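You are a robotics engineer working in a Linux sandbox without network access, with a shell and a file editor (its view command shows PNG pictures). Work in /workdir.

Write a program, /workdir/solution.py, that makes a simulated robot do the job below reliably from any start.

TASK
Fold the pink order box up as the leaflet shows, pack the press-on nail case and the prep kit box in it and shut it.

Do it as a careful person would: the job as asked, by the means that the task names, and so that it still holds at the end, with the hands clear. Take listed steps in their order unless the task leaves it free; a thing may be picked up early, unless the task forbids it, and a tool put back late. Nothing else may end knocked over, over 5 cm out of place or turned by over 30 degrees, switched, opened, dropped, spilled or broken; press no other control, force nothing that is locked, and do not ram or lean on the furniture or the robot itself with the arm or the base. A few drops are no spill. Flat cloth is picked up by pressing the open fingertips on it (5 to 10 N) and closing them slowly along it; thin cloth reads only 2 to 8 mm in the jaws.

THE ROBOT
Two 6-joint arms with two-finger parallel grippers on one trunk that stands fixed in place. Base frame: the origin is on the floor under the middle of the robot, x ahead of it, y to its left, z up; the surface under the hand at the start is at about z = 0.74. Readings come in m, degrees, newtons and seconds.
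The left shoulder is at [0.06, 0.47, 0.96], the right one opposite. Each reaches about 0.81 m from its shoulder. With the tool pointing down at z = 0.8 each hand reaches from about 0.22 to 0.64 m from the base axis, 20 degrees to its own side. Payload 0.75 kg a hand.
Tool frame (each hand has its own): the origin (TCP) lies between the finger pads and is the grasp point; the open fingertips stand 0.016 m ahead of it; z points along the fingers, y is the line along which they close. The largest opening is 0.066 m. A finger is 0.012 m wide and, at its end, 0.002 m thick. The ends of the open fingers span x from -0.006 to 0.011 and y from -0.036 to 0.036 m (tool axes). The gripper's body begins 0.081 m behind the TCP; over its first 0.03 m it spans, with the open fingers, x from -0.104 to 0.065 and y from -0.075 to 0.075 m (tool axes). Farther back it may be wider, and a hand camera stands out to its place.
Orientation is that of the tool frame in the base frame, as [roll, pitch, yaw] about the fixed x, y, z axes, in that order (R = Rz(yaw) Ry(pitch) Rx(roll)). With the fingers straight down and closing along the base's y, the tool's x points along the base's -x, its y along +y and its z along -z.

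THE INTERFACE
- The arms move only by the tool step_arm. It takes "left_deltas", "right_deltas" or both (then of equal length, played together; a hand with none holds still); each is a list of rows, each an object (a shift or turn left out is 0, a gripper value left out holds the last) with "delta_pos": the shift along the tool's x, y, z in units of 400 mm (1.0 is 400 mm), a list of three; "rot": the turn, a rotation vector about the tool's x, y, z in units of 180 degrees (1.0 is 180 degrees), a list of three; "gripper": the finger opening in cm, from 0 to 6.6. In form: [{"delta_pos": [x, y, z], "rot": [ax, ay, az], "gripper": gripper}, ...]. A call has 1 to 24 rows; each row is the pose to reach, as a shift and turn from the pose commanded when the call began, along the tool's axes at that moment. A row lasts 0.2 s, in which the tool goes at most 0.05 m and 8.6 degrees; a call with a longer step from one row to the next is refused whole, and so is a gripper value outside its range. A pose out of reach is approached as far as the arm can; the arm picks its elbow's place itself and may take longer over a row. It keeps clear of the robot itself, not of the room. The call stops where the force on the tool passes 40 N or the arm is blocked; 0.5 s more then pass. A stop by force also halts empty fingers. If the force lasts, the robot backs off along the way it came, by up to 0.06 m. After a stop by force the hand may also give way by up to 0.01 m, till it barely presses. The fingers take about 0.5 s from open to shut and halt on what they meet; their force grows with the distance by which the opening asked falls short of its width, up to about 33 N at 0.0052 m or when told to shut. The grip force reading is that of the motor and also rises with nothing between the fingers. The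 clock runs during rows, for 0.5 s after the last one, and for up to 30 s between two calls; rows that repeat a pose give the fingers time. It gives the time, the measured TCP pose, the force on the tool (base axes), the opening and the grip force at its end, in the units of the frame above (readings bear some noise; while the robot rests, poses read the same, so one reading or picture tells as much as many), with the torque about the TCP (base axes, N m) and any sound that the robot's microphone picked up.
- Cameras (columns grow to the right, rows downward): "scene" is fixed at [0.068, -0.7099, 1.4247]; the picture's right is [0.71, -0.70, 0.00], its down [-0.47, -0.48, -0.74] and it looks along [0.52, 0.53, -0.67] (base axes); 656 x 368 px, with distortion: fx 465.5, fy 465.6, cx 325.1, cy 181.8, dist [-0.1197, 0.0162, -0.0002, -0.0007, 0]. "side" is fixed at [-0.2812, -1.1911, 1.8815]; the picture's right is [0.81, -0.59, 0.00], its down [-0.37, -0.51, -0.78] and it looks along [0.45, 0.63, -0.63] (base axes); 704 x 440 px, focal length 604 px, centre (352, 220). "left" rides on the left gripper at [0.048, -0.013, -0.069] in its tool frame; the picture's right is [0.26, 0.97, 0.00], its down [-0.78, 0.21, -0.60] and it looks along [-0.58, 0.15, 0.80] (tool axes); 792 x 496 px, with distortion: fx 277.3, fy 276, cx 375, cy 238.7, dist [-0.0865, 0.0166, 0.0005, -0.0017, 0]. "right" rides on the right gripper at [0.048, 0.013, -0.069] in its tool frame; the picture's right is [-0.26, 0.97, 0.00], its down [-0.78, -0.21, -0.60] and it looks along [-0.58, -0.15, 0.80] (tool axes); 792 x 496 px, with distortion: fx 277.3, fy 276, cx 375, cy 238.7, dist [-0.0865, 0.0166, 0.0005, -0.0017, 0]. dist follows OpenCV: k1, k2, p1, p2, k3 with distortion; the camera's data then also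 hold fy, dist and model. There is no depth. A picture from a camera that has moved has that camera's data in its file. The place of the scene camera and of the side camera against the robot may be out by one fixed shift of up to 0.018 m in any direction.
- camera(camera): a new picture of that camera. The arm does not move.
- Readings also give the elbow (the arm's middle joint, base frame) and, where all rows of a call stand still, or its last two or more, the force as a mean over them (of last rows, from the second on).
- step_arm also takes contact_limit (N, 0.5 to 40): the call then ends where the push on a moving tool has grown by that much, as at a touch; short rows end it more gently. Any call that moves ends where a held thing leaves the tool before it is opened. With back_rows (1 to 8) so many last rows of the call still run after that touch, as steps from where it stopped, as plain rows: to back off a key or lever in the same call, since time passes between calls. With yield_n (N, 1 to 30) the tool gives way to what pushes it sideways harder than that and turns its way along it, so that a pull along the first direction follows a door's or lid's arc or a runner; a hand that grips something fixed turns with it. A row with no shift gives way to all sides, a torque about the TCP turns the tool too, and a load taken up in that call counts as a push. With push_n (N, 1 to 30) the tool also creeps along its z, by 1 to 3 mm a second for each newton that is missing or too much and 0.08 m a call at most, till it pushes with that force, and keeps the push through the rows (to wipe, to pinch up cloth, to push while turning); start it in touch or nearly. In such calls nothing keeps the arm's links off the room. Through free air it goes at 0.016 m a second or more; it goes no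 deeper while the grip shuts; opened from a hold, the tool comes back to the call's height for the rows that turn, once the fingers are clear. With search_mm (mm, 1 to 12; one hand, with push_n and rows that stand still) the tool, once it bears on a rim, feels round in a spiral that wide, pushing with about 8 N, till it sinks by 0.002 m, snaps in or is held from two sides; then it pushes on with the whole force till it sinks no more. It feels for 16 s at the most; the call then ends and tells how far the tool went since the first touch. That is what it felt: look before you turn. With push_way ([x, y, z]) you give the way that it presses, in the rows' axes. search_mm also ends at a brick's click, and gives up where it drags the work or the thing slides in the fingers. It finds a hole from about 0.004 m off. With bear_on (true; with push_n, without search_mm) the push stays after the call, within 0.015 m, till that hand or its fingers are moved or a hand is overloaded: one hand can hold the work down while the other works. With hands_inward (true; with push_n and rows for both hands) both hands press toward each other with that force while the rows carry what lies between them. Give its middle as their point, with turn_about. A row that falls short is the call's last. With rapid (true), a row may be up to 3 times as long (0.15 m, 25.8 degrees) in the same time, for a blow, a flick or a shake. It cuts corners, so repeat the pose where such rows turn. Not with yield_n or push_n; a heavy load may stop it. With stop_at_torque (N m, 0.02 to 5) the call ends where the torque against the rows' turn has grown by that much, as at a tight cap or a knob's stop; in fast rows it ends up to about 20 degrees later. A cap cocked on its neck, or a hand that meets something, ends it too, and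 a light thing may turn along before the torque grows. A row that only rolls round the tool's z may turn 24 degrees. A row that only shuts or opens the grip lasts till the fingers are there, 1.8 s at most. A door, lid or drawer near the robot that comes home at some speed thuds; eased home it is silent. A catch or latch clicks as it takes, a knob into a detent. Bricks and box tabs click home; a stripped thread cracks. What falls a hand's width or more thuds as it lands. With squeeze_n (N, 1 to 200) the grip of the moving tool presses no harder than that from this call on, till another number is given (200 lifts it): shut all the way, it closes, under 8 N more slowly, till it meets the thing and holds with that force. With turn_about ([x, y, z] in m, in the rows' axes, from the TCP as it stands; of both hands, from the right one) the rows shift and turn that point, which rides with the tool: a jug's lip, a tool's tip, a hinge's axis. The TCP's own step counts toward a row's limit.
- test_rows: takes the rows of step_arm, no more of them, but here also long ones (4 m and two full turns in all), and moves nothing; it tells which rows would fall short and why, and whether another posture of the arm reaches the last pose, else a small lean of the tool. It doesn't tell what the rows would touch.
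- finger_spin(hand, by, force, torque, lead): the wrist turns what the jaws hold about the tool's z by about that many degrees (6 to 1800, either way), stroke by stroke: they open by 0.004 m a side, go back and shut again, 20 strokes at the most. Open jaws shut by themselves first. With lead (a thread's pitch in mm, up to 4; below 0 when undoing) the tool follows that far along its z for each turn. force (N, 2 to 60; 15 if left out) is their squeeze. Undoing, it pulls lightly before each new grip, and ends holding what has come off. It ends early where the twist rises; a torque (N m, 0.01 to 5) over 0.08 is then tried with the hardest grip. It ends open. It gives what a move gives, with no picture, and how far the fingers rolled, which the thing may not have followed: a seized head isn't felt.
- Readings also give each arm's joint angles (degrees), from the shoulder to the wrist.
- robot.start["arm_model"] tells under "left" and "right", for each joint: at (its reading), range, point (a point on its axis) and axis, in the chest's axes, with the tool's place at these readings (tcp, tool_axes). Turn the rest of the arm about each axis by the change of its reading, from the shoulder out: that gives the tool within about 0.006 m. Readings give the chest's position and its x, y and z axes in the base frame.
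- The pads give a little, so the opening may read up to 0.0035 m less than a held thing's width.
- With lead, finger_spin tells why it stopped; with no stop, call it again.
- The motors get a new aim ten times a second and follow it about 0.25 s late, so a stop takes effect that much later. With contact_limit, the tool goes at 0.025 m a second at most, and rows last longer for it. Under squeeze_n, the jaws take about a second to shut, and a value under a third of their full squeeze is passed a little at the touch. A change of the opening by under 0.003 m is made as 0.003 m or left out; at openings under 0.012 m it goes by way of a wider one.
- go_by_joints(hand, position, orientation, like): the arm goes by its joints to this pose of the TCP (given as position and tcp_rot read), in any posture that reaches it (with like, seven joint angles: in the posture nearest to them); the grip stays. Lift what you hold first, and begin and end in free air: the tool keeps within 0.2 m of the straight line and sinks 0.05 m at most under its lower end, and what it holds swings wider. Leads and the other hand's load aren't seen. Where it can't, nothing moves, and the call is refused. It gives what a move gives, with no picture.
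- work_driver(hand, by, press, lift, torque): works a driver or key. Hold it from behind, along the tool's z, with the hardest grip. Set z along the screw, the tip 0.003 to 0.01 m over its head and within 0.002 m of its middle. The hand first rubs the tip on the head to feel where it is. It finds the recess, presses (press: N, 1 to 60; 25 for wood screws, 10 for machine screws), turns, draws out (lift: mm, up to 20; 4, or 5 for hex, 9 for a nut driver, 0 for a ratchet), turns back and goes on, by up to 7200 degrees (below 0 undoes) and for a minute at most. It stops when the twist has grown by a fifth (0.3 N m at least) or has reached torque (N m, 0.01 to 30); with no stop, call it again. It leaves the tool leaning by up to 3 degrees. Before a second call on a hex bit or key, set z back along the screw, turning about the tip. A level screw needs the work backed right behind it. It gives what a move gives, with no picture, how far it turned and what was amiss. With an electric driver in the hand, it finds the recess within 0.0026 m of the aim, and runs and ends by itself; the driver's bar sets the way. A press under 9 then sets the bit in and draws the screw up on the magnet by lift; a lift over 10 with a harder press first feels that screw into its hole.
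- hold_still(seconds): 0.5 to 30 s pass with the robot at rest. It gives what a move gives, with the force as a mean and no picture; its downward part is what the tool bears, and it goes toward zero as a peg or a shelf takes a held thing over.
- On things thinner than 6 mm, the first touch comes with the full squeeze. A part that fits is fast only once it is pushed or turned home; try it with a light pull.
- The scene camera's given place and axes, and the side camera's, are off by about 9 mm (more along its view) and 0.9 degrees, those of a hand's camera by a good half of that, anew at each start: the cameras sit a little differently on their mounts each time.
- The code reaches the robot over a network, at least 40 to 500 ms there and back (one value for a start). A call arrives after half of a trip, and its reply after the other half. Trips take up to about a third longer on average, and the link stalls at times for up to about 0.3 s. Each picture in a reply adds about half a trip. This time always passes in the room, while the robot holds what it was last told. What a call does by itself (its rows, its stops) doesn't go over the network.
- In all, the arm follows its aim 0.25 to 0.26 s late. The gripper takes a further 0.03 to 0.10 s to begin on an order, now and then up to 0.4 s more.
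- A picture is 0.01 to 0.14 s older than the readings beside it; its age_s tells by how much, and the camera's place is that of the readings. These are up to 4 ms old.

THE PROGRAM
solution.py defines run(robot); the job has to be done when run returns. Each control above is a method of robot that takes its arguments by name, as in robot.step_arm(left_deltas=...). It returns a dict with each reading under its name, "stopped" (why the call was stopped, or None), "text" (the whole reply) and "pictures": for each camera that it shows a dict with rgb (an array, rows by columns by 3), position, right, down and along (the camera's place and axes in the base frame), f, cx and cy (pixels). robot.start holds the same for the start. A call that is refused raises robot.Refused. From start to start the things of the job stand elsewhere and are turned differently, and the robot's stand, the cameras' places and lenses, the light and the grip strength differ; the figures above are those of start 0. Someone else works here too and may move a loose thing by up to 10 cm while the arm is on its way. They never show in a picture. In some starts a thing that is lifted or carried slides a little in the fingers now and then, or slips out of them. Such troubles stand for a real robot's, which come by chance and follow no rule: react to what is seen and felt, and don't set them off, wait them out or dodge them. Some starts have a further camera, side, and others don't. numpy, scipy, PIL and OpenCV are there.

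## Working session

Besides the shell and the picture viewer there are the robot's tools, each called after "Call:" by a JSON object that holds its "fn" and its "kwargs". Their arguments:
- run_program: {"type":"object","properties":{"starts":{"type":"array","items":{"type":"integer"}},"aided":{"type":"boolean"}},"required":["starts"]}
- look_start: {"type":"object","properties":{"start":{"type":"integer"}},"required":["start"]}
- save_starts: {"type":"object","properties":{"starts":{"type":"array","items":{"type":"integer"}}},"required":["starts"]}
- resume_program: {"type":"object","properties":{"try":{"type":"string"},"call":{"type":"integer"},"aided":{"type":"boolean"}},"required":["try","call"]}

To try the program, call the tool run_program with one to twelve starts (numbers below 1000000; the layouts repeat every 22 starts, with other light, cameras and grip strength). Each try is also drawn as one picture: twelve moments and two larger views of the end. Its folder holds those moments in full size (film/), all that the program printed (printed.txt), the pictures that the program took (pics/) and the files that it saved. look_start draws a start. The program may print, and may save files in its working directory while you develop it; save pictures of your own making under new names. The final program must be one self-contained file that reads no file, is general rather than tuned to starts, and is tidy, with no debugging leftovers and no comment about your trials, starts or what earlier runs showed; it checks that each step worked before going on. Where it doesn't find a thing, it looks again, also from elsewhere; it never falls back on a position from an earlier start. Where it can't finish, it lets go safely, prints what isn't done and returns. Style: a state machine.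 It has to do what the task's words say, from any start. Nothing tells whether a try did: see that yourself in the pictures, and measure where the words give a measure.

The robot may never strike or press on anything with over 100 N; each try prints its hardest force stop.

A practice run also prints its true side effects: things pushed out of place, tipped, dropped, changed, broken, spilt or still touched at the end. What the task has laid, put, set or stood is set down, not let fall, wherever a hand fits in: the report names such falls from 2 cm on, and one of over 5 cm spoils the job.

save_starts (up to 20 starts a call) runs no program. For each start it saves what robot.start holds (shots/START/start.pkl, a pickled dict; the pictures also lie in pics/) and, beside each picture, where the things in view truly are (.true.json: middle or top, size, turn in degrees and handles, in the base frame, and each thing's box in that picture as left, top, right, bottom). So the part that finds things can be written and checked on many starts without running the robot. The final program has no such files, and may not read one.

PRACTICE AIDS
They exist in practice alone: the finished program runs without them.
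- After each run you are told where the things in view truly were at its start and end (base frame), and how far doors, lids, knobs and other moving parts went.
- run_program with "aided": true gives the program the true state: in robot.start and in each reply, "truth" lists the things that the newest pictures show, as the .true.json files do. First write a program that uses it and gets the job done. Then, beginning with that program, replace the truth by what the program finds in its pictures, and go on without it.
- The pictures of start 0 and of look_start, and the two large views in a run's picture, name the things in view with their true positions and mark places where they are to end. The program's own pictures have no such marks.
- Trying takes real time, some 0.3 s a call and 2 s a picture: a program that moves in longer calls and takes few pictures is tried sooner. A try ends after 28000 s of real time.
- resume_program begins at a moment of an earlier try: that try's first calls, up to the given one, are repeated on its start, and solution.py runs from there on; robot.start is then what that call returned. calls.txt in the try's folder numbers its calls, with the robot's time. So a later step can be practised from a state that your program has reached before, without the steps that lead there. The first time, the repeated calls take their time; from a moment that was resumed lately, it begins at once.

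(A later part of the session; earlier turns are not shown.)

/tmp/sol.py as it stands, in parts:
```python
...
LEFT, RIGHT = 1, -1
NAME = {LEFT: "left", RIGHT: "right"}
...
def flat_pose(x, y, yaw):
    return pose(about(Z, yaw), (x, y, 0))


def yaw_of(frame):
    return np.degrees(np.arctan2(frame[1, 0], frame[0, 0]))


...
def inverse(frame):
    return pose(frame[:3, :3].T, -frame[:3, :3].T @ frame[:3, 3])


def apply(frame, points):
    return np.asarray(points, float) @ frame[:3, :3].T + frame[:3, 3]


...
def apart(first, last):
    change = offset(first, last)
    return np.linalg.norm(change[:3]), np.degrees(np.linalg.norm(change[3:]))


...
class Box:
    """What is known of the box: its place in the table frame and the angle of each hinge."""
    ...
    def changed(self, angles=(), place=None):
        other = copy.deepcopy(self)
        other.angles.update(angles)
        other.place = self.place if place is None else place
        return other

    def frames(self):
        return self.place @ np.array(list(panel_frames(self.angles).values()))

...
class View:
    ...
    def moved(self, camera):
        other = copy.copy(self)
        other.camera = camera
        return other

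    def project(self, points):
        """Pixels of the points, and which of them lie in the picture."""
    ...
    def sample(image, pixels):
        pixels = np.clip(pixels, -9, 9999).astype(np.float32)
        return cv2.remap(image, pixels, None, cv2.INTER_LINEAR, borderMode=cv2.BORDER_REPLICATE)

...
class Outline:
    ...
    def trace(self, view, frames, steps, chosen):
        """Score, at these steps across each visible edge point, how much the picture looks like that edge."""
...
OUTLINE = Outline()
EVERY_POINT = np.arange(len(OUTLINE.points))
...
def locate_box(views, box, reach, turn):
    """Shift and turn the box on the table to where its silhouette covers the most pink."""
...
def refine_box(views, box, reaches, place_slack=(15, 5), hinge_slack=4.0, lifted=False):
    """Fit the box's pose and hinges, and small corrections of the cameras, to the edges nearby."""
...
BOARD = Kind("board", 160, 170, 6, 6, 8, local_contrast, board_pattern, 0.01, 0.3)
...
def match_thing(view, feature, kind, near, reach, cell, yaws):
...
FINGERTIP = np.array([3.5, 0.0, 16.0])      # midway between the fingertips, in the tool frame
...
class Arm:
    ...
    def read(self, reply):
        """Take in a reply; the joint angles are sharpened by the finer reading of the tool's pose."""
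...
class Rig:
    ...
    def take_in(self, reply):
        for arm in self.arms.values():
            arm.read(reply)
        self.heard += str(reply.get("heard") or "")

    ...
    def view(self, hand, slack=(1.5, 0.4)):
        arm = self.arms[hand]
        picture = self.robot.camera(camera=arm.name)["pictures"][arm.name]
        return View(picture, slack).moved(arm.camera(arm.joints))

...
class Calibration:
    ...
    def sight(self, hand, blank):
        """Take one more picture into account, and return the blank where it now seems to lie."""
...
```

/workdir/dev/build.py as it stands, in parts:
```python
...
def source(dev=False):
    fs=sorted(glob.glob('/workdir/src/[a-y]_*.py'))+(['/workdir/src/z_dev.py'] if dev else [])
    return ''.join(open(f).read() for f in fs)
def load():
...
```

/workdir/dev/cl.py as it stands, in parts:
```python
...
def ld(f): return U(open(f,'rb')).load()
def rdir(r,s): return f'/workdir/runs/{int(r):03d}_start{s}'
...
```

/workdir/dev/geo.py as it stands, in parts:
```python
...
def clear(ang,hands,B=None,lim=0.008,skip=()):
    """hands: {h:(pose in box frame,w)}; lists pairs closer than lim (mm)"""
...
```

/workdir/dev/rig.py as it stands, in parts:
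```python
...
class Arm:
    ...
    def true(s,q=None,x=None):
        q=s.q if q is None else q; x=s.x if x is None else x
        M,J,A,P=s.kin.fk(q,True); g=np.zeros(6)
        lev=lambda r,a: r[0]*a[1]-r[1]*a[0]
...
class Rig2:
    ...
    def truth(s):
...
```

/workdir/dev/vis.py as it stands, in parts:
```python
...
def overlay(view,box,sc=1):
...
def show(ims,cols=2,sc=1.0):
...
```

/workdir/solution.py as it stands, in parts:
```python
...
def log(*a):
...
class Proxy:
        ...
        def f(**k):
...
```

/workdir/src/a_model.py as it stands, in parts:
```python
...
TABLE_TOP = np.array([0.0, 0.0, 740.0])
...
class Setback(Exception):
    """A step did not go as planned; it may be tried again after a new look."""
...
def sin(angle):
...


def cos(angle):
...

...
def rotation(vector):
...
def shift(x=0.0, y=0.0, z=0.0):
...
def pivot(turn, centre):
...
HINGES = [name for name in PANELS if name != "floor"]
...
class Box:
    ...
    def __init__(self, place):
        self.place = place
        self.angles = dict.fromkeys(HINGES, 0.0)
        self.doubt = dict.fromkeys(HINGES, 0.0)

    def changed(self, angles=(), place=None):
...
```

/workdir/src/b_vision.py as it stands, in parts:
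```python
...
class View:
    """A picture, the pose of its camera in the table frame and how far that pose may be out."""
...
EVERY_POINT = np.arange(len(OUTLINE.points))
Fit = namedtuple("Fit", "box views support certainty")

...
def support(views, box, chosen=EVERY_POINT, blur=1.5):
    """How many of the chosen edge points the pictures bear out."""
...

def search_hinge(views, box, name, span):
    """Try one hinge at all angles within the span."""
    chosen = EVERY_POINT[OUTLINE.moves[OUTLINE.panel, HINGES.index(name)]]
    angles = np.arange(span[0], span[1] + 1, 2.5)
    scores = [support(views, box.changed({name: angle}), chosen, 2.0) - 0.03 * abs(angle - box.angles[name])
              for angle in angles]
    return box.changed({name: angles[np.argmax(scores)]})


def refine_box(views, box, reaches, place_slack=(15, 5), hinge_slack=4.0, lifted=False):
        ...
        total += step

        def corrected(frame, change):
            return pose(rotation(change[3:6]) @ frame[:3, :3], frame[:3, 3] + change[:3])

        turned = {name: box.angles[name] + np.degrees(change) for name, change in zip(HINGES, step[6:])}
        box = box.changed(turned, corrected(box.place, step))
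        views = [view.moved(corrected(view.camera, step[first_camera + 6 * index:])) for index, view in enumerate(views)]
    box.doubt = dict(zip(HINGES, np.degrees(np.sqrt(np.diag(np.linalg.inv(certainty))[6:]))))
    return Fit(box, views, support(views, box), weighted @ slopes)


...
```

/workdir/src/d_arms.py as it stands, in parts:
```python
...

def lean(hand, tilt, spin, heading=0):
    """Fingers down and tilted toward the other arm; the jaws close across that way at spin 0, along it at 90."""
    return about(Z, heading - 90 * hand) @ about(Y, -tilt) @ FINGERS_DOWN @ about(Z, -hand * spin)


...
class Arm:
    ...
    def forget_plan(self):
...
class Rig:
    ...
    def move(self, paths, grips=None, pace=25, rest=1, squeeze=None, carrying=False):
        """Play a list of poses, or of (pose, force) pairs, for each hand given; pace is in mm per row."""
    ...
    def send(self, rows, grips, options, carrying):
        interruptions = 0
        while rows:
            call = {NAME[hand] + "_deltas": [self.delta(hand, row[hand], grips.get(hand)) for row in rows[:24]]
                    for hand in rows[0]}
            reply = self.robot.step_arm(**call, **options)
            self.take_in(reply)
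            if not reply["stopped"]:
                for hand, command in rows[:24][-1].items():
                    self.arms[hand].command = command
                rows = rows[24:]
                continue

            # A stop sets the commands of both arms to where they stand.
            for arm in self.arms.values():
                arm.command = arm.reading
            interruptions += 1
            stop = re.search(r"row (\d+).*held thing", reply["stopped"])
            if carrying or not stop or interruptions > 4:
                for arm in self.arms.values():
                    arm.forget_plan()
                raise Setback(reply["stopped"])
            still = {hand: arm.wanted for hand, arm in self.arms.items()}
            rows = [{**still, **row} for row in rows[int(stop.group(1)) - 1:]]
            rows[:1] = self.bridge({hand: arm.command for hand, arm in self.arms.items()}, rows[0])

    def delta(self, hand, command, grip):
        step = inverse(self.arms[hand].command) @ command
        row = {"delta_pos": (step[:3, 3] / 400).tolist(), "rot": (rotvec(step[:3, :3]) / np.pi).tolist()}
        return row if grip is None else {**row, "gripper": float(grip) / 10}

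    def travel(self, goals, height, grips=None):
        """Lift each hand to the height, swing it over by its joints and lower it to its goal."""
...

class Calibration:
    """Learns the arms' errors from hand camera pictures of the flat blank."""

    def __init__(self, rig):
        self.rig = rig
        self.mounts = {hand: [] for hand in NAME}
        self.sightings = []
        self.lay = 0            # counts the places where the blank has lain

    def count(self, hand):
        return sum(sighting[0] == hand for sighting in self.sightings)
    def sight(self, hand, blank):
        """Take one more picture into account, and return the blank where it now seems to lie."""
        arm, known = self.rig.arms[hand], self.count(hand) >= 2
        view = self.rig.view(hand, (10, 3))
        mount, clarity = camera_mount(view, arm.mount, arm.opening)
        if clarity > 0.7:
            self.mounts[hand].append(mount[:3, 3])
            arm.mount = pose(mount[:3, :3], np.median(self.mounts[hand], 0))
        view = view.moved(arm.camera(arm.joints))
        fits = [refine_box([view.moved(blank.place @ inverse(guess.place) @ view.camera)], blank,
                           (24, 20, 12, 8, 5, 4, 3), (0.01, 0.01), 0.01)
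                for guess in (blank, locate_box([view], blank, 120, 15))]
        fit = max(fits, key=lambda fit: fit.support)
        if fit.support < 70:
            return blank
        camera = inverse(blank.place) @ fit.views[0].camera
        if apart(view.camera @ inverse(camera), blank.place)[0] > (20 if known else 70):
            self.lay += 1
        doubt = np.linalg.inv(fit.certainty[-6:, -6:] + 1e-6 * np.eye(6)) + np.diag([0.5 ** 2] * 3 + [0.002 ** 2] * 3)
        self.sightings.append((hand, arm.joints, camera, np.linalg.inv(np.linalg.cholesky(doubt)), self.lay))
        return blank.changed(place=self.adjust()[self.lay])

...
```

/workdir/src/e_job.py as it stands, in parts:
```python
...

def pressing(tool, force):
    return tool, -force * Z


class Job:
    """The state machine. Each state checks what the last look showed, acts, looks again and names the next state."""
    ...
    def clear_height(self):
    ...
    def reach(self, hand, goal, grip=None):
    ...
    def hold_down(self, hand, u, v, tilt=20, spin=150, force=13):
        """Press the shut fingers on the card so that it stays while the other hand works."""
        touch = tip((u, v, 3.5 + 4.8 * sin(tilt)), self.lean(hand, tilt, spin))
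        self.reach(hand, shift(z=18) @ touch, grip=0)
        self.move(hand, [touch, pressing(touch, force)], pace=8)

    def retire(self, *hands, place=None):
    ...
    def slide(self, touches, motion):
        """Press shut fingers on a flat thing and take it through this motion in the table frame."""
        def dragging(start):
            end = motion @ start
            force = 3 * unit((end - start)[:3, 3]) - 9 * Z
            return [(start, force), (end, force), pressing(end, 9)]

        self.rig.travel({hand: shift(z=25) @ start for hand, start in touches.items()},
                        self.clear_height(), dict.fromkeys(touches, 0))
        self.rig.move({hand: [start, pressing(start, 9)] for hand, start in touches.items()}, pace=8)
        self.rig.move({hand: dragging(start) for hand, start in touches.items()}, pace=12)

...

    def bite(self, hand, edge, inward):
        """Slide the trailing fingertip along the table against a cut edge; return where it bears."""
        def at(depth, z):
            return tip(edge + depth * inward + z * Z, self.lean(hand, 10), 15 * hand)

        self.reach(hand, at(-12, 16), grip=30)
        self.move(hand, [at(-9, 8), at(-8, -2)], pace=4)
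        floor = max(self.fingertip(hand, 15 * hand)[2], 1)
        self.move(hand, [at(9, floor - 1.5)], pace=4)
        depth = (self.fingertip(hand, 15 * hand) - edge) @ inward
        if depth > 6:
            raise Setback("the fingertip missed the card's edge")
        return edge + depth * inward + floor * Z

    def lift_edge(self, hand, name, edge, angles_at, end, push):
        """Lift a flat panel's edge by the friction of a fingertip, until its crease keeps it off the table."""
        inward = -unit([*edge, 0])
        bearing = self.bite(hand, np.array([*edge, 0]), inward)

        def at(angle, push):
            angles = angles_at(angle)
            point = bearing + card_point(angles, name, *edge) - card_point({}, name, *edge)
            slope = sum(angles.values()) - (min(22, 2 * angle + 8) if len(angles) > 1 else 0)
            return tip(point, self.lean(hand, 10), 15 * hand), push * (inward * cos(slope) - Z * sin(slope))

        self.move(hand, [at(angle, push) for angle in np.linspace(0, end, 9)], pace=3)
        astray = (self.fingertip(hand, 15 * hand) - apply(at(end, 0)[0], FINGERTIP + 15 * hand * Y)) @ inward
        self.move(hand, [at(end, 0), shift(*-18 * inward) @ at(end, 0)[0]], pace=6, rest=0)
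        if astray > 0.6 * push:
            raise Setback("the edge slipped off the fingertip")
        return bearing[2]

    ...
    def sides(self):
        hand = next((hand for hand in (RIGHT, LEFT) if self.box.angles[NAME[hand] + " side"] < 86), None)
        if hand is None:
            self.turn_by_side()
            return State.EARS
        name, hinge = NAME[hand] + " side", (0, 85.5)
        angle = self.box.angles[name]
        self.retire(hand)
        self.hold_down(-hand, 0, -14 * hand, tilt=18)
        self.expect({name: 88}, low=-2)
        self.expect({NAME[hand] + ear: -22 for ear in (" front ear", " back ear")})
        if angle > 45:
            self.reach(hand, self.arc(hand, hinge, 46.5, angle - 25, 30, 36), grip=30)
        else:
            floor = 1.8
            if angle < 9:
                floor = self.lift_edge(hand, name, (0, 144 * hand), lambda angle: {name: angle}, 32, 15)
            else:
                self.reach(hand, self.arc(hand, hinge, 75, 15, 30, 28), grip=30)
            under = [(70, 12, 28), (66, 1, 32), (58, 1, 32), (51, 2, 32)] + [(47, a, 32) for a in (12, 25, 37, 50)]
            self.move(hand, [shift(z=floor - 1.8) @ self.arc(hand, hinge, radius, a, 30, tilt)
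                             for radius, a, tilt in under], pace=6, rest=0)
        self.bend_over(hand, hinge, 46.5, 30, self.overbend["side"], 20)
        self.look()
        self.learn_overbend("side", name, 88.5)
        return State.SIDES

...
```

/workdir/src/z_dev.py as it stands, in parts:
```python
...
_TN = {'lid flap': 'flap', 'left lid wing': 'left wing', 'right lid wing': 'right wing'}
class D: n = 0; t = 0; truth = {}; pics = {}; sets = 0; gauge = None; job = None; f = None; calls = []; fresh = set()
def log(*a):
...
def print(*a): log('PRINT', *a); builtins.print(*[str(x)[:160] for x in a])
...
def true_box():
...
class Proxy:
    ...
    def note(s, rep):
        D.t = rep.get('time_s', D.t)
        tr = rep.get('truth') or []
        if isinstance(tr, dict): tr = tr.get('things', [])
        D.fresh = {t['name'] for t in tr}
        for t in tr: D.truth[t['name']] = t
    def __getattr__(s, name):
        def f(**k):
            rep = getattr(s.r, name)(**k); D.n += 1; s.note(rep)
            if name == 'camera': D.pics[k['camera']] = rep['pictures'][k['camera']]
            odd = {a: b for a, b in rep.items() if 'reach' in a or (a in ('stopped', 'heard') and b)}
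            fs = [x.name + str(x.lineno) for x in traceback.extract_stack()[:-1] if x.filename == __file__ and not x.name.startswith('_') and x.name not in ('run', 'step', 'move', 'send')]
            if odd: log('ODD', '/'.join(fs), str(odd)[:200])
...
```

View /workdir/runs/055_start3/film.png

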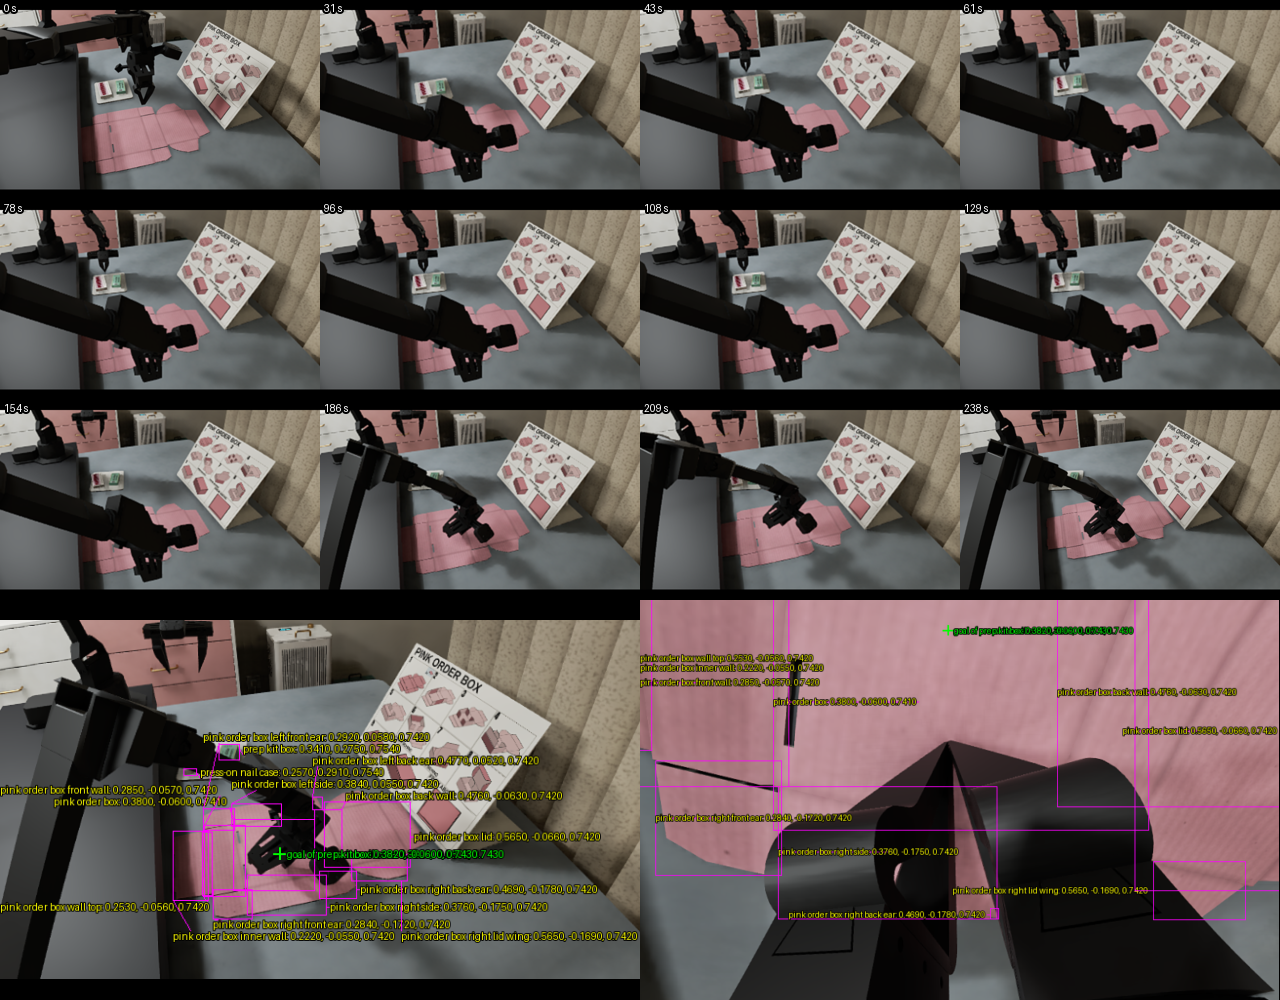

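```bash
cd /workdir; ls runs/055_start3/pics | head -12 | tr '\n' ' '; cat > dev/cal.py <<'E'
"""replay the blank sightings of a run offline"""
from cl import *
import sol,re
from PIL import Image
def pic(f):
    p=json.load(open(f[:-4]+'.json')); p['rgb']=np.array(Image.open(f).convert('RGB')); return p
class Fake:
    def __init__(s,d):
        s.job=ld(sorted(glob.glob(d+'/ck_0000*'))[0])[0]; s.C={c['n']:c for c in ld(d+'/calls.pkl')}; s.job.rig.robot=s; s.d=d
        s.sights=[(int(m[1]),LEFT if m[2]=='left' else RIGHT,int(m[3])) for m in re.finditer(r'\[(\d+) \d+\] SIGHT (\w+) \w+ lay (\d+)',open(d+'/log.txt').read())]
    def goto(s,n):
        s.n=n; c=s.C[max(k for k in s.C if k<n)]; s.job.rig.take_in(c['rep']); return c
    def camera(s,camera): return {'pictures':{camera:pic(glob.glob(f'{s.d}/pics/{s.n:03d}_{camera}.png')[0])}}
if __name__=='__main__':
    F=Fake(rdir(*sys.argv[1:3])); ims=[]; cal=F.job.calibration; cm=sol.camera_mount; rb=sol.refine_box; fits=[]
    def cm2(*a): r=cm(*a); print('  mount',r[0][:3,3],round(r[1],2),end=' '); return r
    def rb2(*a,**k): r=rb(*a,**k); fits.append(r); print('sup',round(r.support),end=' '); return r
    sol.camera_mount=cm2; sol.refine_box=rb2
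    for n,h,lay in F.sights[:int(sys.argv[3])]:
        c=F.goto(n); b=Box(c['est']); fits.clear(); b=cal.sight(h,b); f=max(fits,key=lambda f:f.support); ims.append(overlay(f.views[0],f.box))
        print(NAME[h],b.place[:2,3],round(yaw_of(b.place),1),'true',c['box'][0][:2,3],round(yaw_of(c['box'][0])))
    show(ims[-4:],2,0.75)
E
cd dev; python3 cal.py 55 3 4
```

```text
000_left.json 000_left.png 000_right.json 000_right.png 000_scene.json 000_scene.png 000_side.json 000_side.png 004_left.json 004_left.png 005_right.json 005_right.png Traceback (most recent call last):
  File "/workdir/dev/cal.py", line 20, in <module>
    c=F.goto(n); b=Box(c['est']); fits.clear(); b=cal.sight(h,b); f=max(fits,key=lambda f:f.support); ims.append(overlay(f.views[0],f.box))
                                                  ~~~~~~~~~^^^^^
  File "/tmp/sol.py", line 843, in sight
    view = self.rig.view(hand, (10, 3))
  File "/tmp/sol.py", line 736, in view
    picture = self.robot.camera(camera=arm.name)["pictures"][arm.name]
              ~~~~~~~~~~~~~~~~~^^^^^^^^^^^^^^^^^
  File "/workdir/dev/cal.py", line 13, in camera
    def camera(s,camera): return {'pictures':{camera:pic(glob.glob(f'{s.d}/pics/{s.n:03d}_{camera}.png')[0])}}
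                                                         ~~~~~~~~~~~~~~~~~~~~~~~~~~~~~~~~~~~~~~~~~~~~~~~^^^
IndexError: list index out of range
```

```bash
cd /workdir; ls runs/055_start3/pics | grep png | head -9 | tr '\n' ' '; head -5 runs/055_start3/calls.txt | cut -c1-100; cd dev; python3 - <<'E'
s=open('cal.py').read()
s=s.replace("""pic(glob.glob(f'{s.d}/pics/{s.n:03d}_{camera}.png')[0])""","""pic([f for f in sorted(glob.glob(f'{s.d}/pics/*.png')) if '/000_' not in f][s.shots.index(s.n)])""")
s=s.replace("s.d=d\n","s.d=d; s.shots=[n for n in range(1,3000) if n not in s.C]\n")
open('cal.py','w').write(s)
E
python3 cal.py 55 3 4
```

```text
000_left.png 000_right.png 000_scene.png 000_side.png 004_left.png 005_right.png 009_left.png 010_right.png 014_left.png 1 8.3 s step_arm
2 10.1 s step_arm
3 10.6 s camera
4 12.2 s camera
5 19.6 s step_arm
  mount [ 55.6 -11.2 -77.6] 0.83 sup 381 sup 381 left [ 328.2 -112.7] -2.9 true [ 338. -107.] -2
  mount [ 46.    7.9 -74.5] 0.67 sup 320 sup 188 right [ 339.6 -106.4] -1.5 true [ 338. -107.] -2
  mount [ 55.7 -11.1 -77.4] 1.0 sup 348 sup 348 left [ 339.  -106.9] -1.4 true [ 338. -107.] -2
  mount [ 46.4   8.1 -73. ] 1.0 sup 248 sup 341 right [ 336.9 -110.4] -1.7 true [ 338. -107.] -2
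```

View /workdir/v.png

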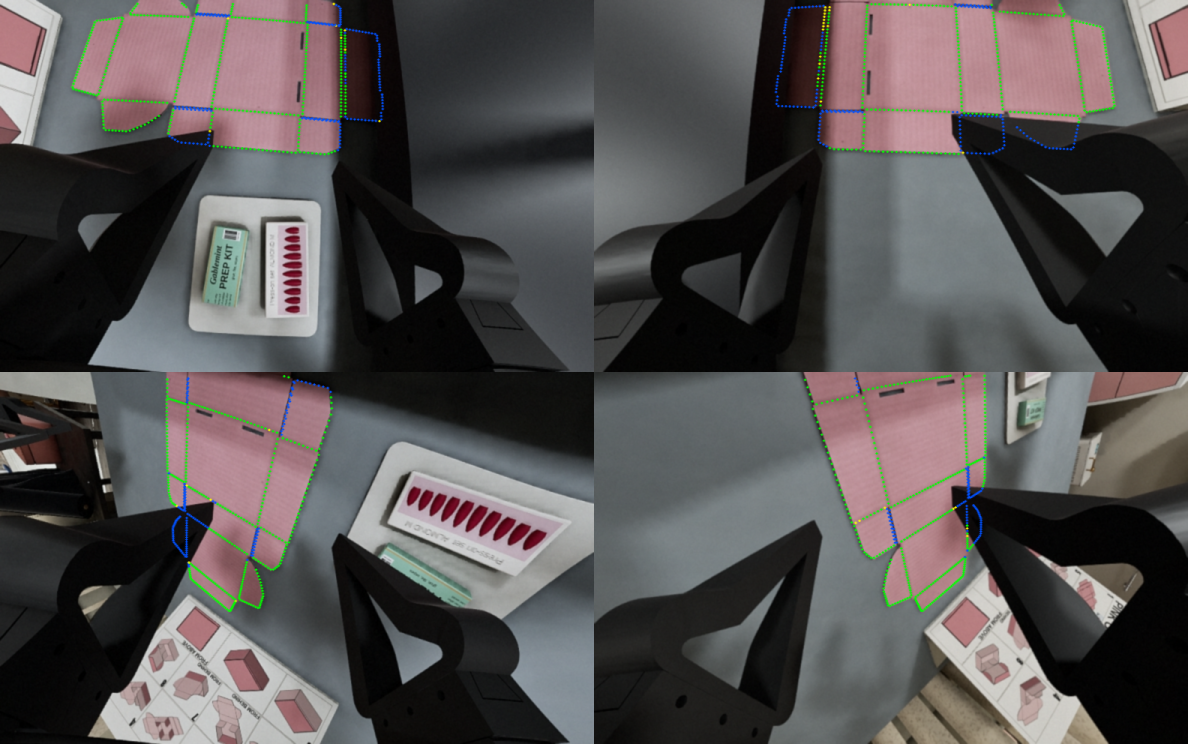

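```bash
cd /workdir/dev; python3 - <<'E'
from cl import *
for s in (0,7,12):
    C=ld(rdir(55,s)+'/calls.pkl')
    for i,c in enumerate(C):
        if c['rep']['stopped']:
            for d in C[i-2:i+1]: print(s,d['n'],apply(d['hand'][RIGHT],FINGERTIP),apply(d['goal'][RIGHT],FINGERTIP),d['rep']['right_contact_force'],np.array(d['rep']['right_joint angles']).round())
rows=[]
for d in glob.glob('/workdir/runs/05[45]_*'):
    if d.endswith('055_start3'): continue
    for c in ld(d+'/calls.pkl'):
        for h in NAME: rows.append((np.linalg.norm(c['rep'][NAME[h]+'_contact_force']),h,'/'.join(w.rstrip('0123456789') for w in c['where'][:3])))
best={}
for f,h,w in rows: best[(w,h)]=max(best.get((w,h),0),f)
for k,v in sorted(best.items(),key=lambda k:-k[1])[:12]: print(k,round(v))
E
```

```text
0 90 [ 320.9 -142.1   24.2] [ 321.2 -142.3   24.6] [4.6, 4.9, -5.5] [ 38.  26.   0. 124.  80.  27. -31.]
0 91 [ 325.4 -138.3   10.7] [ 321.4 -138.3    6.6] [-8.3, -12.0, 16.8] [ 38.  29.   0. 123.  86.  26. -37.]
0 92 [ 328.1 -133.6   10.7] [ 322.  -121.3    9.2] [2.5, 2.8, -0.4] [ 39.  30.   0. 122.  85.  26. -35.]
7 90 [ 320.6 -146.7   23.5] [ 319.2 -145.3   24.6] [4.0, 4.7, -5.1] [ 38.  26.   0. 125.  78.  27. -34.]
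7 91 [ 321.4 -142.3   10. ] [ 319.2 -141.3    6.6] [-9.1, -12.5, 19.6] [ 38.  29.   0. 124.  84.  26. -41.]
7 92 [ 324.8 -136.2   10.2] [ 319.5 -124.3    8.5] [1.6, 2.9, -0.9] [ 39.  29.   0. 123.  81.  26. -36.]
12 82 [ 313.9 -139.    24.4] [ 313.5 -139.9   24.6] [4.9, 4.3, -5.1] [ 38.  26.   0. 125.  84.  27. -34.]
12 83 [ 315.1 -135.7   10.7] [ 313.6 -135.9    6.6] [-9.5, -9.7, 13.6] [ 38.  29.   0. 124.  89.  27. -40.]
12 84 [ 316.4 -133.7   10.6] [ 314.2 -118.9    9.2] [-1.9, -7.5, 7.9] [ 38.  29.   0. 124.  88.  26. -38.]
('', -1) 32
('wait', -1) 31
('', 1) 29
('sides/bend_over', -1) 28
('sides/lift_edge/bite', 1) 24
('sides/bend_over/wait', 1) 24
('wait', 1) 24
('sides/lift_edge/bite', -1) 24
('sides/bend_over', 1) 24
('hold_down', -1) 22
('sides/bend_over/wait', -1) 22
('sides', -1) 22
```

```bash
cd /workdir/dev; cat > t4.py <<'E'
"""convergence basin of the blank fit, first 4 sightings"""
from cal import *
rng=np.random.default_rng(0)
def share(view,box):
    ch,P,px,n,s=OUTLINE.trace(view,box.frames(),np.linspace(-1.5,1.5,5),EVERY_POINT)
    lit=view.sample(view.light,px[:,None])[:,0]>40
    return np.clip((s.max(1)-5)/15,0,1).sum()/max(lit.sum(),1)
for d in sorted(glob.glob('/workdir/runs/055_*'))+['/workdir/runs/054_start16']:
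    F=Fake(d)
    for n,h,lay in F.sights[:4]+F.sights[-4:]:
        c=F.goto(n); view=F.job.rig.view(h,(10,3)); b=Box(c['box'][0]); out=[]
        for k in range(7):
            g=b.changed(place=b.place@flat_pose(*(rng.normal(0,1,3)*[14,14,2]*(k>0))))
            if k==6: g=locate_box([view],b,120,15)
            f=refine_box([view.moved(b.place@inverse(g.place)@view.camera)],b,(24,20,12,8,5,4,3),(0.01,0.01),0.01); out.append((f.support,share(f.views[0],f.box),f.views[0].camera))
        top=max(out,key=lambda o:o[0]); bad=[(k,round(o[0]),round(o[1],2)) for k,o in enumerate(out) if apart(o[2],top[2])[0]>3]
        if bad or top[1]<0.7: print(d[-7:],n,round(top[0]),round(top[1],2),bad)
E
python3 t4.py
```

```text
_start0 44 291 0.91 [(1, 201, np.float64(0.54))]
_start0 45 312 0.92 [(1, 191, np.float64(0.55))]
_start0 48 231 0.88 [(2, 166, np.float64(0.6)), (3, 105, np.float64(0.36)), (4, 100, np.float64(0.36))]
_start0 49 243 0.89 [(4, 130, np.float64(0.46))]
start12 3 322 0.73 [(0, 149, np.float64(0.31)), (1, 144, np.float64(0.3)), (4, 130, np.float64(0.27)), (5, 134, np.float64(0.28)), (6, 309, np.float64(0.7))]
start12 4 196 0.5 [(0, 111, np.float64(0.25)), (1, 111, np.float64(0.25)), (2, 105, np.float64(0.22)), (3, 108, np.float64(0.24)), (4, 55, np.float64(0.1)), (5, 110, np.float64(0.25))]
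start12 7 319 0.75 [(0, 86, np.float64(0.18)), (1, 91, np.float64(0.19)), (3, 145, np.float64(0.28)), (4, 81, np.float64(0.16)), (5, 77, np.float64(0.14)), (6, 175, np.float64(0.34))]
start12 8 132 0.31 [(1, 84, np.float64(0.2)), (2, 40, np.float64(0.09))]
start12 36 190 0.47 [(2, 57, np.float64(0.16)), (4, 46, np.float64(0.11)), (6, 115, np.float64(0.28))]
start12 37 131 0.31 [(6, 75, np.float64(0.2))]
start12 40 165 0.59 [(2, 109, np.float64(0.37))]
start12 41 40 0.13 [(1, 37, np.float64(0.12)), (3, 37, np.float64(0.12)), (4, 37, np.float64(0.12)), (5, 37, np.float64(0.12)), (6, 17, np.float64(0.09))]
start19 43 301 0.81 [(1, 190, np.float64(0.49)), (5, 258, np.float64(0.67))]
start19 44 284 0.66 [(6, 84, np.float64(0.28))]
start19 47 220 0.85 [(5, 90, np.float64(0.34))]
_start3 4 321 0.87 [(4, 65, np.float64(0.15)), (6, 174, np.float64(0.41))]
_start3 4 321 0.88 [(1, 145, np.float64(0.4)), (2, 44, np.float64(0.11)), (5, 81, np.float64(0.19)), (6, 174, np.float64(0.41))]
_start7 45 313 0.74 [(1, 129, np.float64(0.34))]
start16 36 274 0.87 [(3, 79, np.float64(0.19))]
start16 37 301 0.95 [(6, 245, np.float64(0.72))]
start16 40 220 0.84 [(4, 44, np.float64(0.18))]
start16 41 235 0.9 [(1, 157, np.float64(0.55)), (6, 96, np.float64(0.34))]
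```

```bash
cd /workdir; python3 - <<'E'
p='src/b_vision.py'; s=open(p).read()
s=s.replace('''Fit = namedtuple("Fit", "box views support certainty")''','''Fit = namedtuple("Fit", "box views support share certainty")''')
s=s.replace('''def search_hinge(''','''def lit_points(views, box):
    """How many edge points the pictures should show; those behind the dark fingers do not count."""
    traces = [OUTLINE.trace(view, box.frames(), np.zeros(1), EVERY_POINT)[2] for view in views]
    return 1 + sum((view.sample(view.light, pixels[:, None]) > 40).sum()
                   for view, pixels in zip(views, traces) if len(pixels))


def search_hinge(''')
s=s.replace('''    box.doubt = dict(zip(HINGES, np.degrees(np.sqrt(np.diag(np.linalg.inv(certainty))[6:]))))
    return Fit(box, views, support(views, box), weighted @ slopes)
''','''    borne_out = support(views, box)
    return Fit(box, views, borne_out, borne_out / lit_points(views, box), weighted @ slopes)


def resect(view, blank):
    """Where the camera stands against the flat blank, or None; it may be tilted by some degrees more than is known."""
    def guesses():
        yield view
        for tilt in [(0, 0)] + [(size * cos(way), size * sin(way)) for size in (3, 6) for way in range(0, 360, 60)]:
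            tilted = view.moved(pivot(rotation(np.radians([*tilt, 0])), view.camera[:3, 3]) @ view.camera)
            yield tilted.moved(blank.place @ inverse(locate_box([tilted], blank, 120, 15).place) @ tilted.camera)

    best = None
    for guess in guesses():
        fit = refine_box([guess], blank, (24, 20, 12, 12, 8, 5, 4, 3), (0.01, 0.01), 0.01)
        best = fit if best is None or fit.support > best.support else best
        if best.share > 0.78 and best.support > 120:
            break
    return best if best.share > 0.6 and best.support > 100 else None
''')
open(p,'w').write(s)
p='src/a_model.py'; s=open(p).read()
s=s.replace("        self.doubt = dict.fromkeys(HINGES, 0.0)\n","")
open(p,'w').write(s)
p='src/d_arms.py'; s=open(p).read()
a=s.index('        view = view.moved(arm.camera(arm.joints))\n'); b=s.index('            return blank\n')
s=s[:a]+'''        view = view.moved(arm.camera(arm.joints))
        fit = resect(view, blank)
        if fit is None:
'''+s[b:]
s=s.replace("if clarity > 0.7:","if clarity > 0.6:")
s=s.replace('''            self.take_in(reply)
            if not reply["stopped"]:
''','''            self.take_in(reply)
            if any("out of reach" in key for key in reply):
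                self.resume_control()
                raise Setback("an arm fell short of its place")
            if not reply["stopped"]:
''')
s=s.replace('''    def delta(self, hand''','''    def resume_control(self):
        """Command each arm outright to where it stands, when it is not known what it was last told."""
        for arm in self.arms.values():
            arm.command = arm.reading
            try:
                self.take_in(self.robot.go_by_joints(
                    hand=arm.name, position=((arm.command[:3, 3] + TABLE_TOP) / 1000).tolist(),
                    orientation=Rotation.from_matrix(arm.command[:3, :3]).as_euler("xyz", degrees=True).tolist(),
                    like=np.insert(np.degrees(arm.joints), 2, 0).tolist()))
            except self.robot.Refused as reason:
                print(f"The {arm.name} arm goes on from its reading: {reason}")
            arm.forget_plan()

    def delta(self, hand''')
s=s.replace('''

class Calibration:''','''
    def press(self, touches, force, height):
        """Set the shut fingers down at these poses with this force; return the poses where they came to bear."""
        self.travel({hand: shift(z=20) @ tool for hand, tool in touches.items()}, height, dict.fromkeys(touches, 0))
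        self.move({hand: [tool, pressing(tool, force)] for hand, tool in touches.items()}, pace=8)
        misses = {hand: (self.arms[hand].hand() - tool)[2, 3] for hand, tool in touches.items()}
        if max(map(abs, misses.values())) > 9:
            raise Setback("the fingers do not bear where they should")
        if max(map(abs, misses.values())) > 2.5:
            touches = {hand: shift(z=misses[hand]) @ tool for hand, tool in touches.items()}
            self.move({hand: [pressing(tool, force)] for hand, tool in touches.items()})
        return touches


class Calibration:''')
s=s.replace('''def lean(hand''','''def pressing(tool, force):
    return tool, -force * Z


def lean(hand''')
open(p,'w').write(s)
p='src/e_job.py'; s=open(p).read()
s=s.replace('''def pressing(tool, force):
    return tool, -force * Z


''','')
s=s.replace('''        self.reach(hand, shift(z=18) @ touch, grip=0)
        self.move(hand, [touch, pressing(touch, force)], pace=8)
''','''        self.rig.press({hand: self.box.place @ touch}, force, self.clear_height())
''')
s=s.replace('''        self.rig.travel({hand: shift(z=25) @ start for hand, start in touches.items()},
                        self.clear_height(), dict.fromkeys(touches, 0))
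        self.rig.move({hand: [start, pressing(start, 9)] for hand, start in touches.items()}, pace=8)
''','''        touches = self.rig.press(touches, 9, self.clear_height())
''')
s=s.replace("def bite(self, hand, edge, inward):","def bite(self, hand, edge, inward, push):")
s=s.replace("self.move(hand, [at(9, floor - 1.5)], pace=4)","self.move(hand, [at(1.5, floor - 1.5), (at(1.5, floor - 1), push * inward)], pace=4)")
s=s.replace("        if depth > 6:\n","        if depth > 3 + push / 2:\n")
s=s.replace("np.array([*edge, 0]), inward)","np.array([*edge, 0]), inward, max(push, 8))")
a=s.index("        astray = ("); b=s.index("        return bearing[2]")
s=s[:a]+"        self.move(hand, [at(end, 0), shift(*-18 * inward) @ at(end, 0)[0]], pace=6, rest=0)\n"+s[b:]
s=s.replace("self.hold_down(-hand, 0, -14 * hand, tilt=18)","self.hold_down(-hand, 0, -14 * hand, tilt=18, force=15)")
open(p,'w').write(s)
p='src/z_dev.py'; s=open(p).read()
s=s.replace("for t in tr: D.truth[t['name']] = t","""for t in tr:
            o = D.truth.get(t['name'])
            if o and t['name'] in ('press-on nail case', 'prep kit box') and 'order board' in D.truth:
                b = [x for x in tr if x['name'] == 'order board']; rel = np.subtract(t['centre'], (b[0] if b else D.truth['order board'])['centre']) * 1000; old = D.rel.get(t['name'])
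                if b and old is not None and np.abs(rel - old).max() > 8 and D.job.state.value[:4] != 'pack' and not D.job.packed: log('MOVED', t['name'], old, '->', rel)
                if b: D.rel[t['name']] = rel
            D.truth[t['name']] = t""").replace("fresh = set()","fresh = set(); rel = {}")
open(p,'w').write(s)
E
cd dev; cat > t4.py <<'E'
from cal import *
for d in sorted(glob.glob('/workdir/runs/055_*'))[1:4]:
    F=Fake(d); cal=F.job.calibration; st=pickle.load(open(f'/workdir/shots/{d.split("start")[1]}/start.pkl','rb'))
    b=locate_box([View(p) for p in st['pictures'].values()],F.job.box,260,30); rs=sol.resect; o=[]
    def r2(v,b):
        t=time.time(); f=rs(v,b); o.append('None' if f is None else f'{f.share:.2f}/{time.time()-t:.1f}s'); return f
    sol.resect=r2
    for n,h,lay in F.sights[:4]:
        c=F.goto(n); b=cal.sight(h,b)
    print(d[-7:],o,b.place[:2,3],c['box'][0][:2,3]); sol.resect=rs
E
python3 t4.py
cat > t5.py <<'E'
from cl import *
def views(D): return [View({**v['pic'],'rgb':cv2.imdecode(v['pic']['rgb'],1)},v['slack']).moved(v['camera']) for v in D['views']]
if __name__=='__main__':
    ims=[]
    for f in sorted(glob.glob('/workdir/runs/055_*/thing_*.pkl')):
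        if 'start3' in f: continue
        D=ld(f); v=views(D)[0]; k=BOARD; ft=k.feature(v); s,p=match_thing(v,ft,k,D['near'],150,2.5,np.arange(-90,90,4)); s2,p2=match_thing(v,ft,k,p[:3,3],12,1.0,yaw_of(p)+np.arange(-4,4.1,1))
        print(f[18:],round(s,2),round(s2,2),(p2-D['true'])[:2,3],round(yaw_of(p2))); ims.append(np.clip(v.colour,0,255).astype(np.uint8))
    show(ims[:4],2,0.55)
E
python3 t5.py
```

```text
start12 ['0.73/2.7s', 'None', '0.75/2.7s', 'None'] [ 344.  -167.3] [ 358. -155.]
start19 ['0.77/2.9s', '0.75/3.1s', '0.84/0.1s', '0.83/0.1s'] [ 340.5 -156.1] [ 343. -155.]
_start3 ['0.90/0.1s', '0.88/1.0s', '0.83/0.1s', '0.88/0.1s'] [ 336.6 -111.1] [ 338. -107.]
start0/thing_0011.pkl 0.42 0.38 [6.2 5. ] -1
start0/thing_0017.pkl 0.44 0.41 [5.3 8.1] 1
start12/thing_0011.pkl 0.36 0.33 [13.5  8.3] 1
start12/thing_0017.pkl 0.38 0.36 [11.5 14.8] 1
start19/thing_0011.pkl 0.39 0.38 [1.8 0.1] -1
start19/thing_0017.pkl 0.39 0.36 [5.3 0.4] 1
start7/thing_0011.pkl 0.46 0.42 [-8.3  1.6] -1
start7/thing_0017.pkl 0.43 0.38 [-11.8  -1.3] -2
```

View /workdir/v.png

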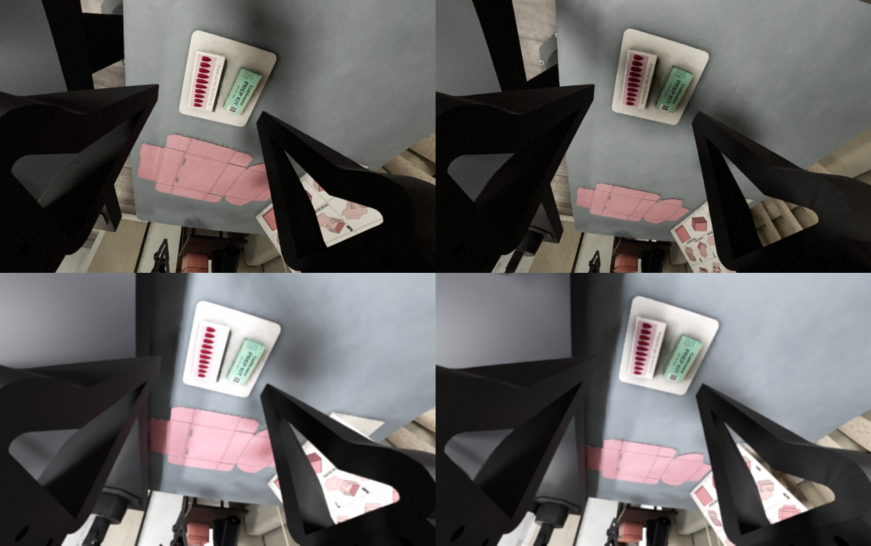

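```bash
cd /workdir/dev; cat > t4.py <<'E'
from cal import *
d=rdir(55,12); F=Fake(d); J=ld(sorted(glob.glob(d+'/ck_*SIDES*'))[0]); ims=[]
for h in NAME: F.job.rig.arms[h].errors=J[0].rig.arms[h].errors; F.job.rig.arms[h].mount=J[0].rig.arms[h].mount; print(np.degrees(J[0].rig.arms[h].errors[:9]))
for n,h,lay in [F.sights[i] for i in (1,3,-3,-1)]:
    c=F.goto(n); v=F.job.rig.view(h,(10,3)); b=Box(J[1]@c['box'][0]); f=refine_box([v],b,(12,8,5,4,3),(.01,.01),.01); print(n,f.support,f.share,apart(f.views[0].camera,v.camera)); ims.append(overlay(f.views[0],b))
show(ims,2,0.75)
E
python3 t4.py; grep SIGHT ../runs/055_start12/log.txt | cut -c1-100 | tail -8
```

```text
[-1.5 -0.2  0.5  4.2  1.8  5.  -0.1 -0.1 -0.3]
[ 1.4 -0.3  0.4 -3.6 -0.9  1.6  0.1 -0.1 -0.2]
4 199.10811 0.5040711608114122 (np.float64(0.4284304467931279), np.float64(0.26686060212018686))
8 128.60616 0.29978124800817674 (np.float64(2.6391353060615788), np.float64(0.4809558919434867))
37 128.08134 0.3042312223384612 (np.float64(0.4171943211976736), np.float64(0.0740193860780409))
41 37.759758 0.1250323112437267 (np.float64(2.1575491869495975), np.float64(0.3597836670931926))
[29 83] SIGHT left ok lay 1 (318.6 2.9 -1.7) true (322.0 4.0 -2.0) mount [ 42.6 -15.5 -67. ] 1.5s
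[30 83] SIGHT right ok lay 1 (318.2 3.0 -1.7) true (322.0 4.0 -2.0) mount [ 47.5  18.5 -62. ] 1.3s
[32 90] SIGHT left ok lay 1 (318.3 3.9 -1.9) true (322.0 4.0 -2.0) mount [ 42.6 -15.5 -67. ] 1.9s
[33 90] SIGHT right ok lay 1 (318.3 3.9 -1.9) true (322.0 4.0 -2.0) mount [ 47.6  18.5 -62. ] 2.0s
[36 101] SIGHT left ok lay 1 (317.1 4.0 -1.8) true (322.0 4.0 -2.0) mount [ 42.6 -15.5 -67. ] 1.9s
[37 101] SIGHT right ok lay 1 (317.2 4.0 -1.8) true (322.0 4.0 -2.0) mount [ 47.6  18.5 -62. ] 1.7s
[40 113] SIGHT left ok lay 1 (317.1 3.8 -1.8) true (322.0 4.0 -2.0) mount [ 42.6 -15.5 -67. ] 2.2s
[41 113] SIGHT right FAIL lay 1 (317.1 3.8 -1.8) true (322.0 4.0 -2.0) mount [ 47.6  18.5 -62. ] 0.3
```

View /workdir/v.png

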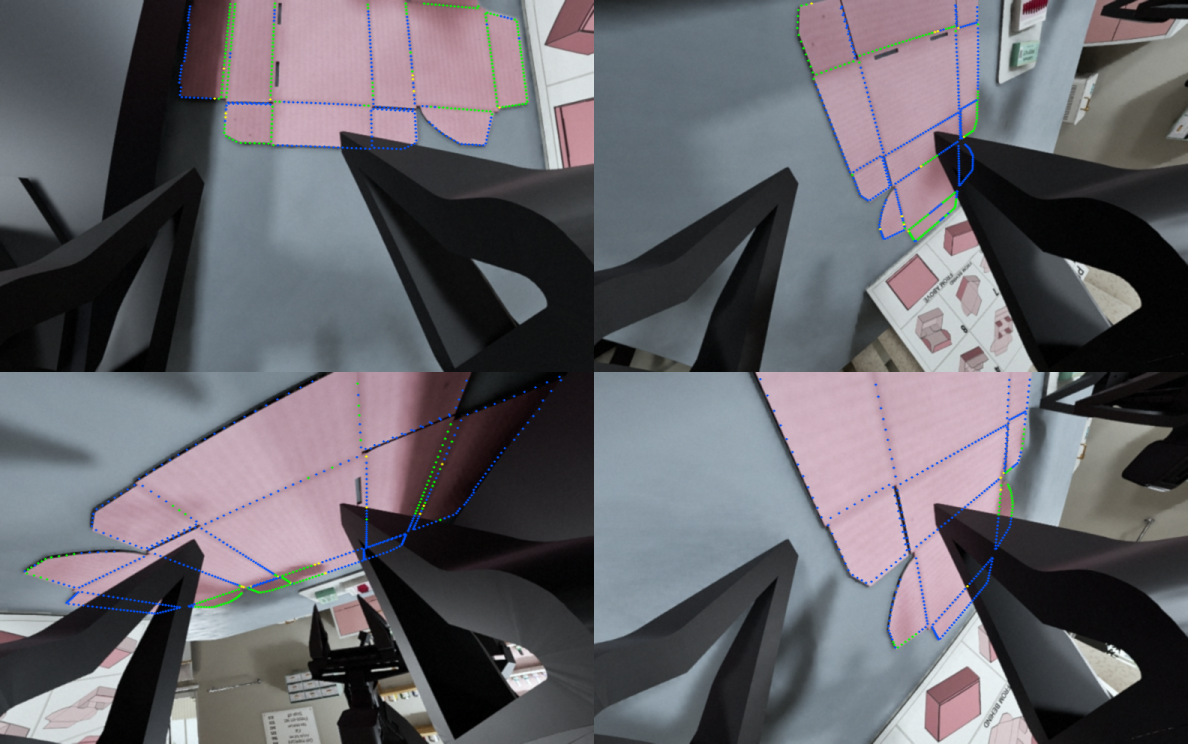

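```bash
cd /workdir/dev; cat > t6.py <<'E'
from cal import *
rows=[]
for S in range(22):
    st=pickle.load(open(f'/workdir/shots/{S}/start.pkl','rb'))
    T={t['name']:t for c in st['pictures'] for t in json.load(open(f'/workdir/shots/{S}/pics/000_{c}.true.json'))['things']}; b=true_box(T.values())
    for n,p in st['pictures'].items():
        v=View(p); C=v.colour
        def px(P):
            q,i=v.project(apply(b.place,P)); c=v.sample(C,q[i][None])[0] if i.any() else np.zeros((0,3)); return c[c.mean(1)>45]
        card=px(np.array([(u,w,2) for u in range(-80,220,8) for w in range(-45,46,8)],float)); tab=px(np.array([(u,w,0) for u in range(-60,200,8) for w in range(-260,-200,8)],float))
        if len(card)<60: continue
        def f(c):
            L=c.mean(1); m=(c[:,0]+c[:,2])/2-c[:,1]; r=c[:,0]-c[:,1]; return np.array([L,r,m,1000*r/(3*L+20),1000*m/(L+60),1000*(m+r/2)/np.minimum(L+40,160)])
        a=f(card); a=a[:,a[1]>8]
        if a.shape[1]<40: continue
        rows.append((S,n,np.percentile(a,10,axis=1),np.percentile(a,50,axis=1),np.percentile(f(tab),50,axis=1) if len(tab)>40 else np.full(6,np.nan)))
np.set_printoptions(precision=0)
for nm in (('left','right'),('scene','side')):
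  for k,l in((2,'card10'),(3,'card50'),(4,'table')):
    A=np.array([r[k] for r in rows if r[1] in nm]); print(nm[0],l,len(A),'min',np.nanmin(A,0),'med',np.nanmedian(A,0),'max',np.nanmax(A,0))
from PIL import Image
for f,pts in(('055_start12/pics/'+sorted(x for x in __import__('os').listdir('/workdir/runs/055_start12/pics') if x.endswith('right.png'))[-1],[(350,60),(400,200),(100,150),(450,400)]),):
    I=np.array(Image.open('/workdir/runs/'+f)); print([I[y-2:y+3,x-2:x+3].mean((0,1)) for x,y in pts])
E
python3 t6.py
```

```text
left card10 44 min [103.  21.  17.  35.  71. 178.] med [145.  48.  25.  91. 111. 311.] max [198.  60.  31. 119. 132. 383.]
left card50 44 min [138.  26.  18.  49.  78. 208.] med [162.  51.  27. 100. 120. 322.] max [214.  62.  32. 130. 141. 395.]
left table 44 min [ 91. -18.  -6. -43. -27. -79.] med [121.  -3.  -2.  -7. -10. -21.] max [172.   9.   2.  24.  10.  25.]
scene card10 44 min [ 89.  31.  17.  50.  69. 220.] med [137.  45.  24.  87. 106. 295.] max [191.  62.  31. 116. 135. 384.]
scene card50 44 min [123.  35.  19.  60.  81. 237.] med [161.  47.  26.  95. 116. 314.] max [222.  65.  32. 131. 149. 401.]
scene table 44 min [ 82. -14.  -6. -33. -27. -68.] med [120.  -3.  -2.  -9. -10. -16.] max [185.   6.   2.  12.  11.  15.]
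[array([207., 177., 191.]), array([212., 182., 195.]), array([144., 159., 170.]), array([188., 195., 195.])]
```

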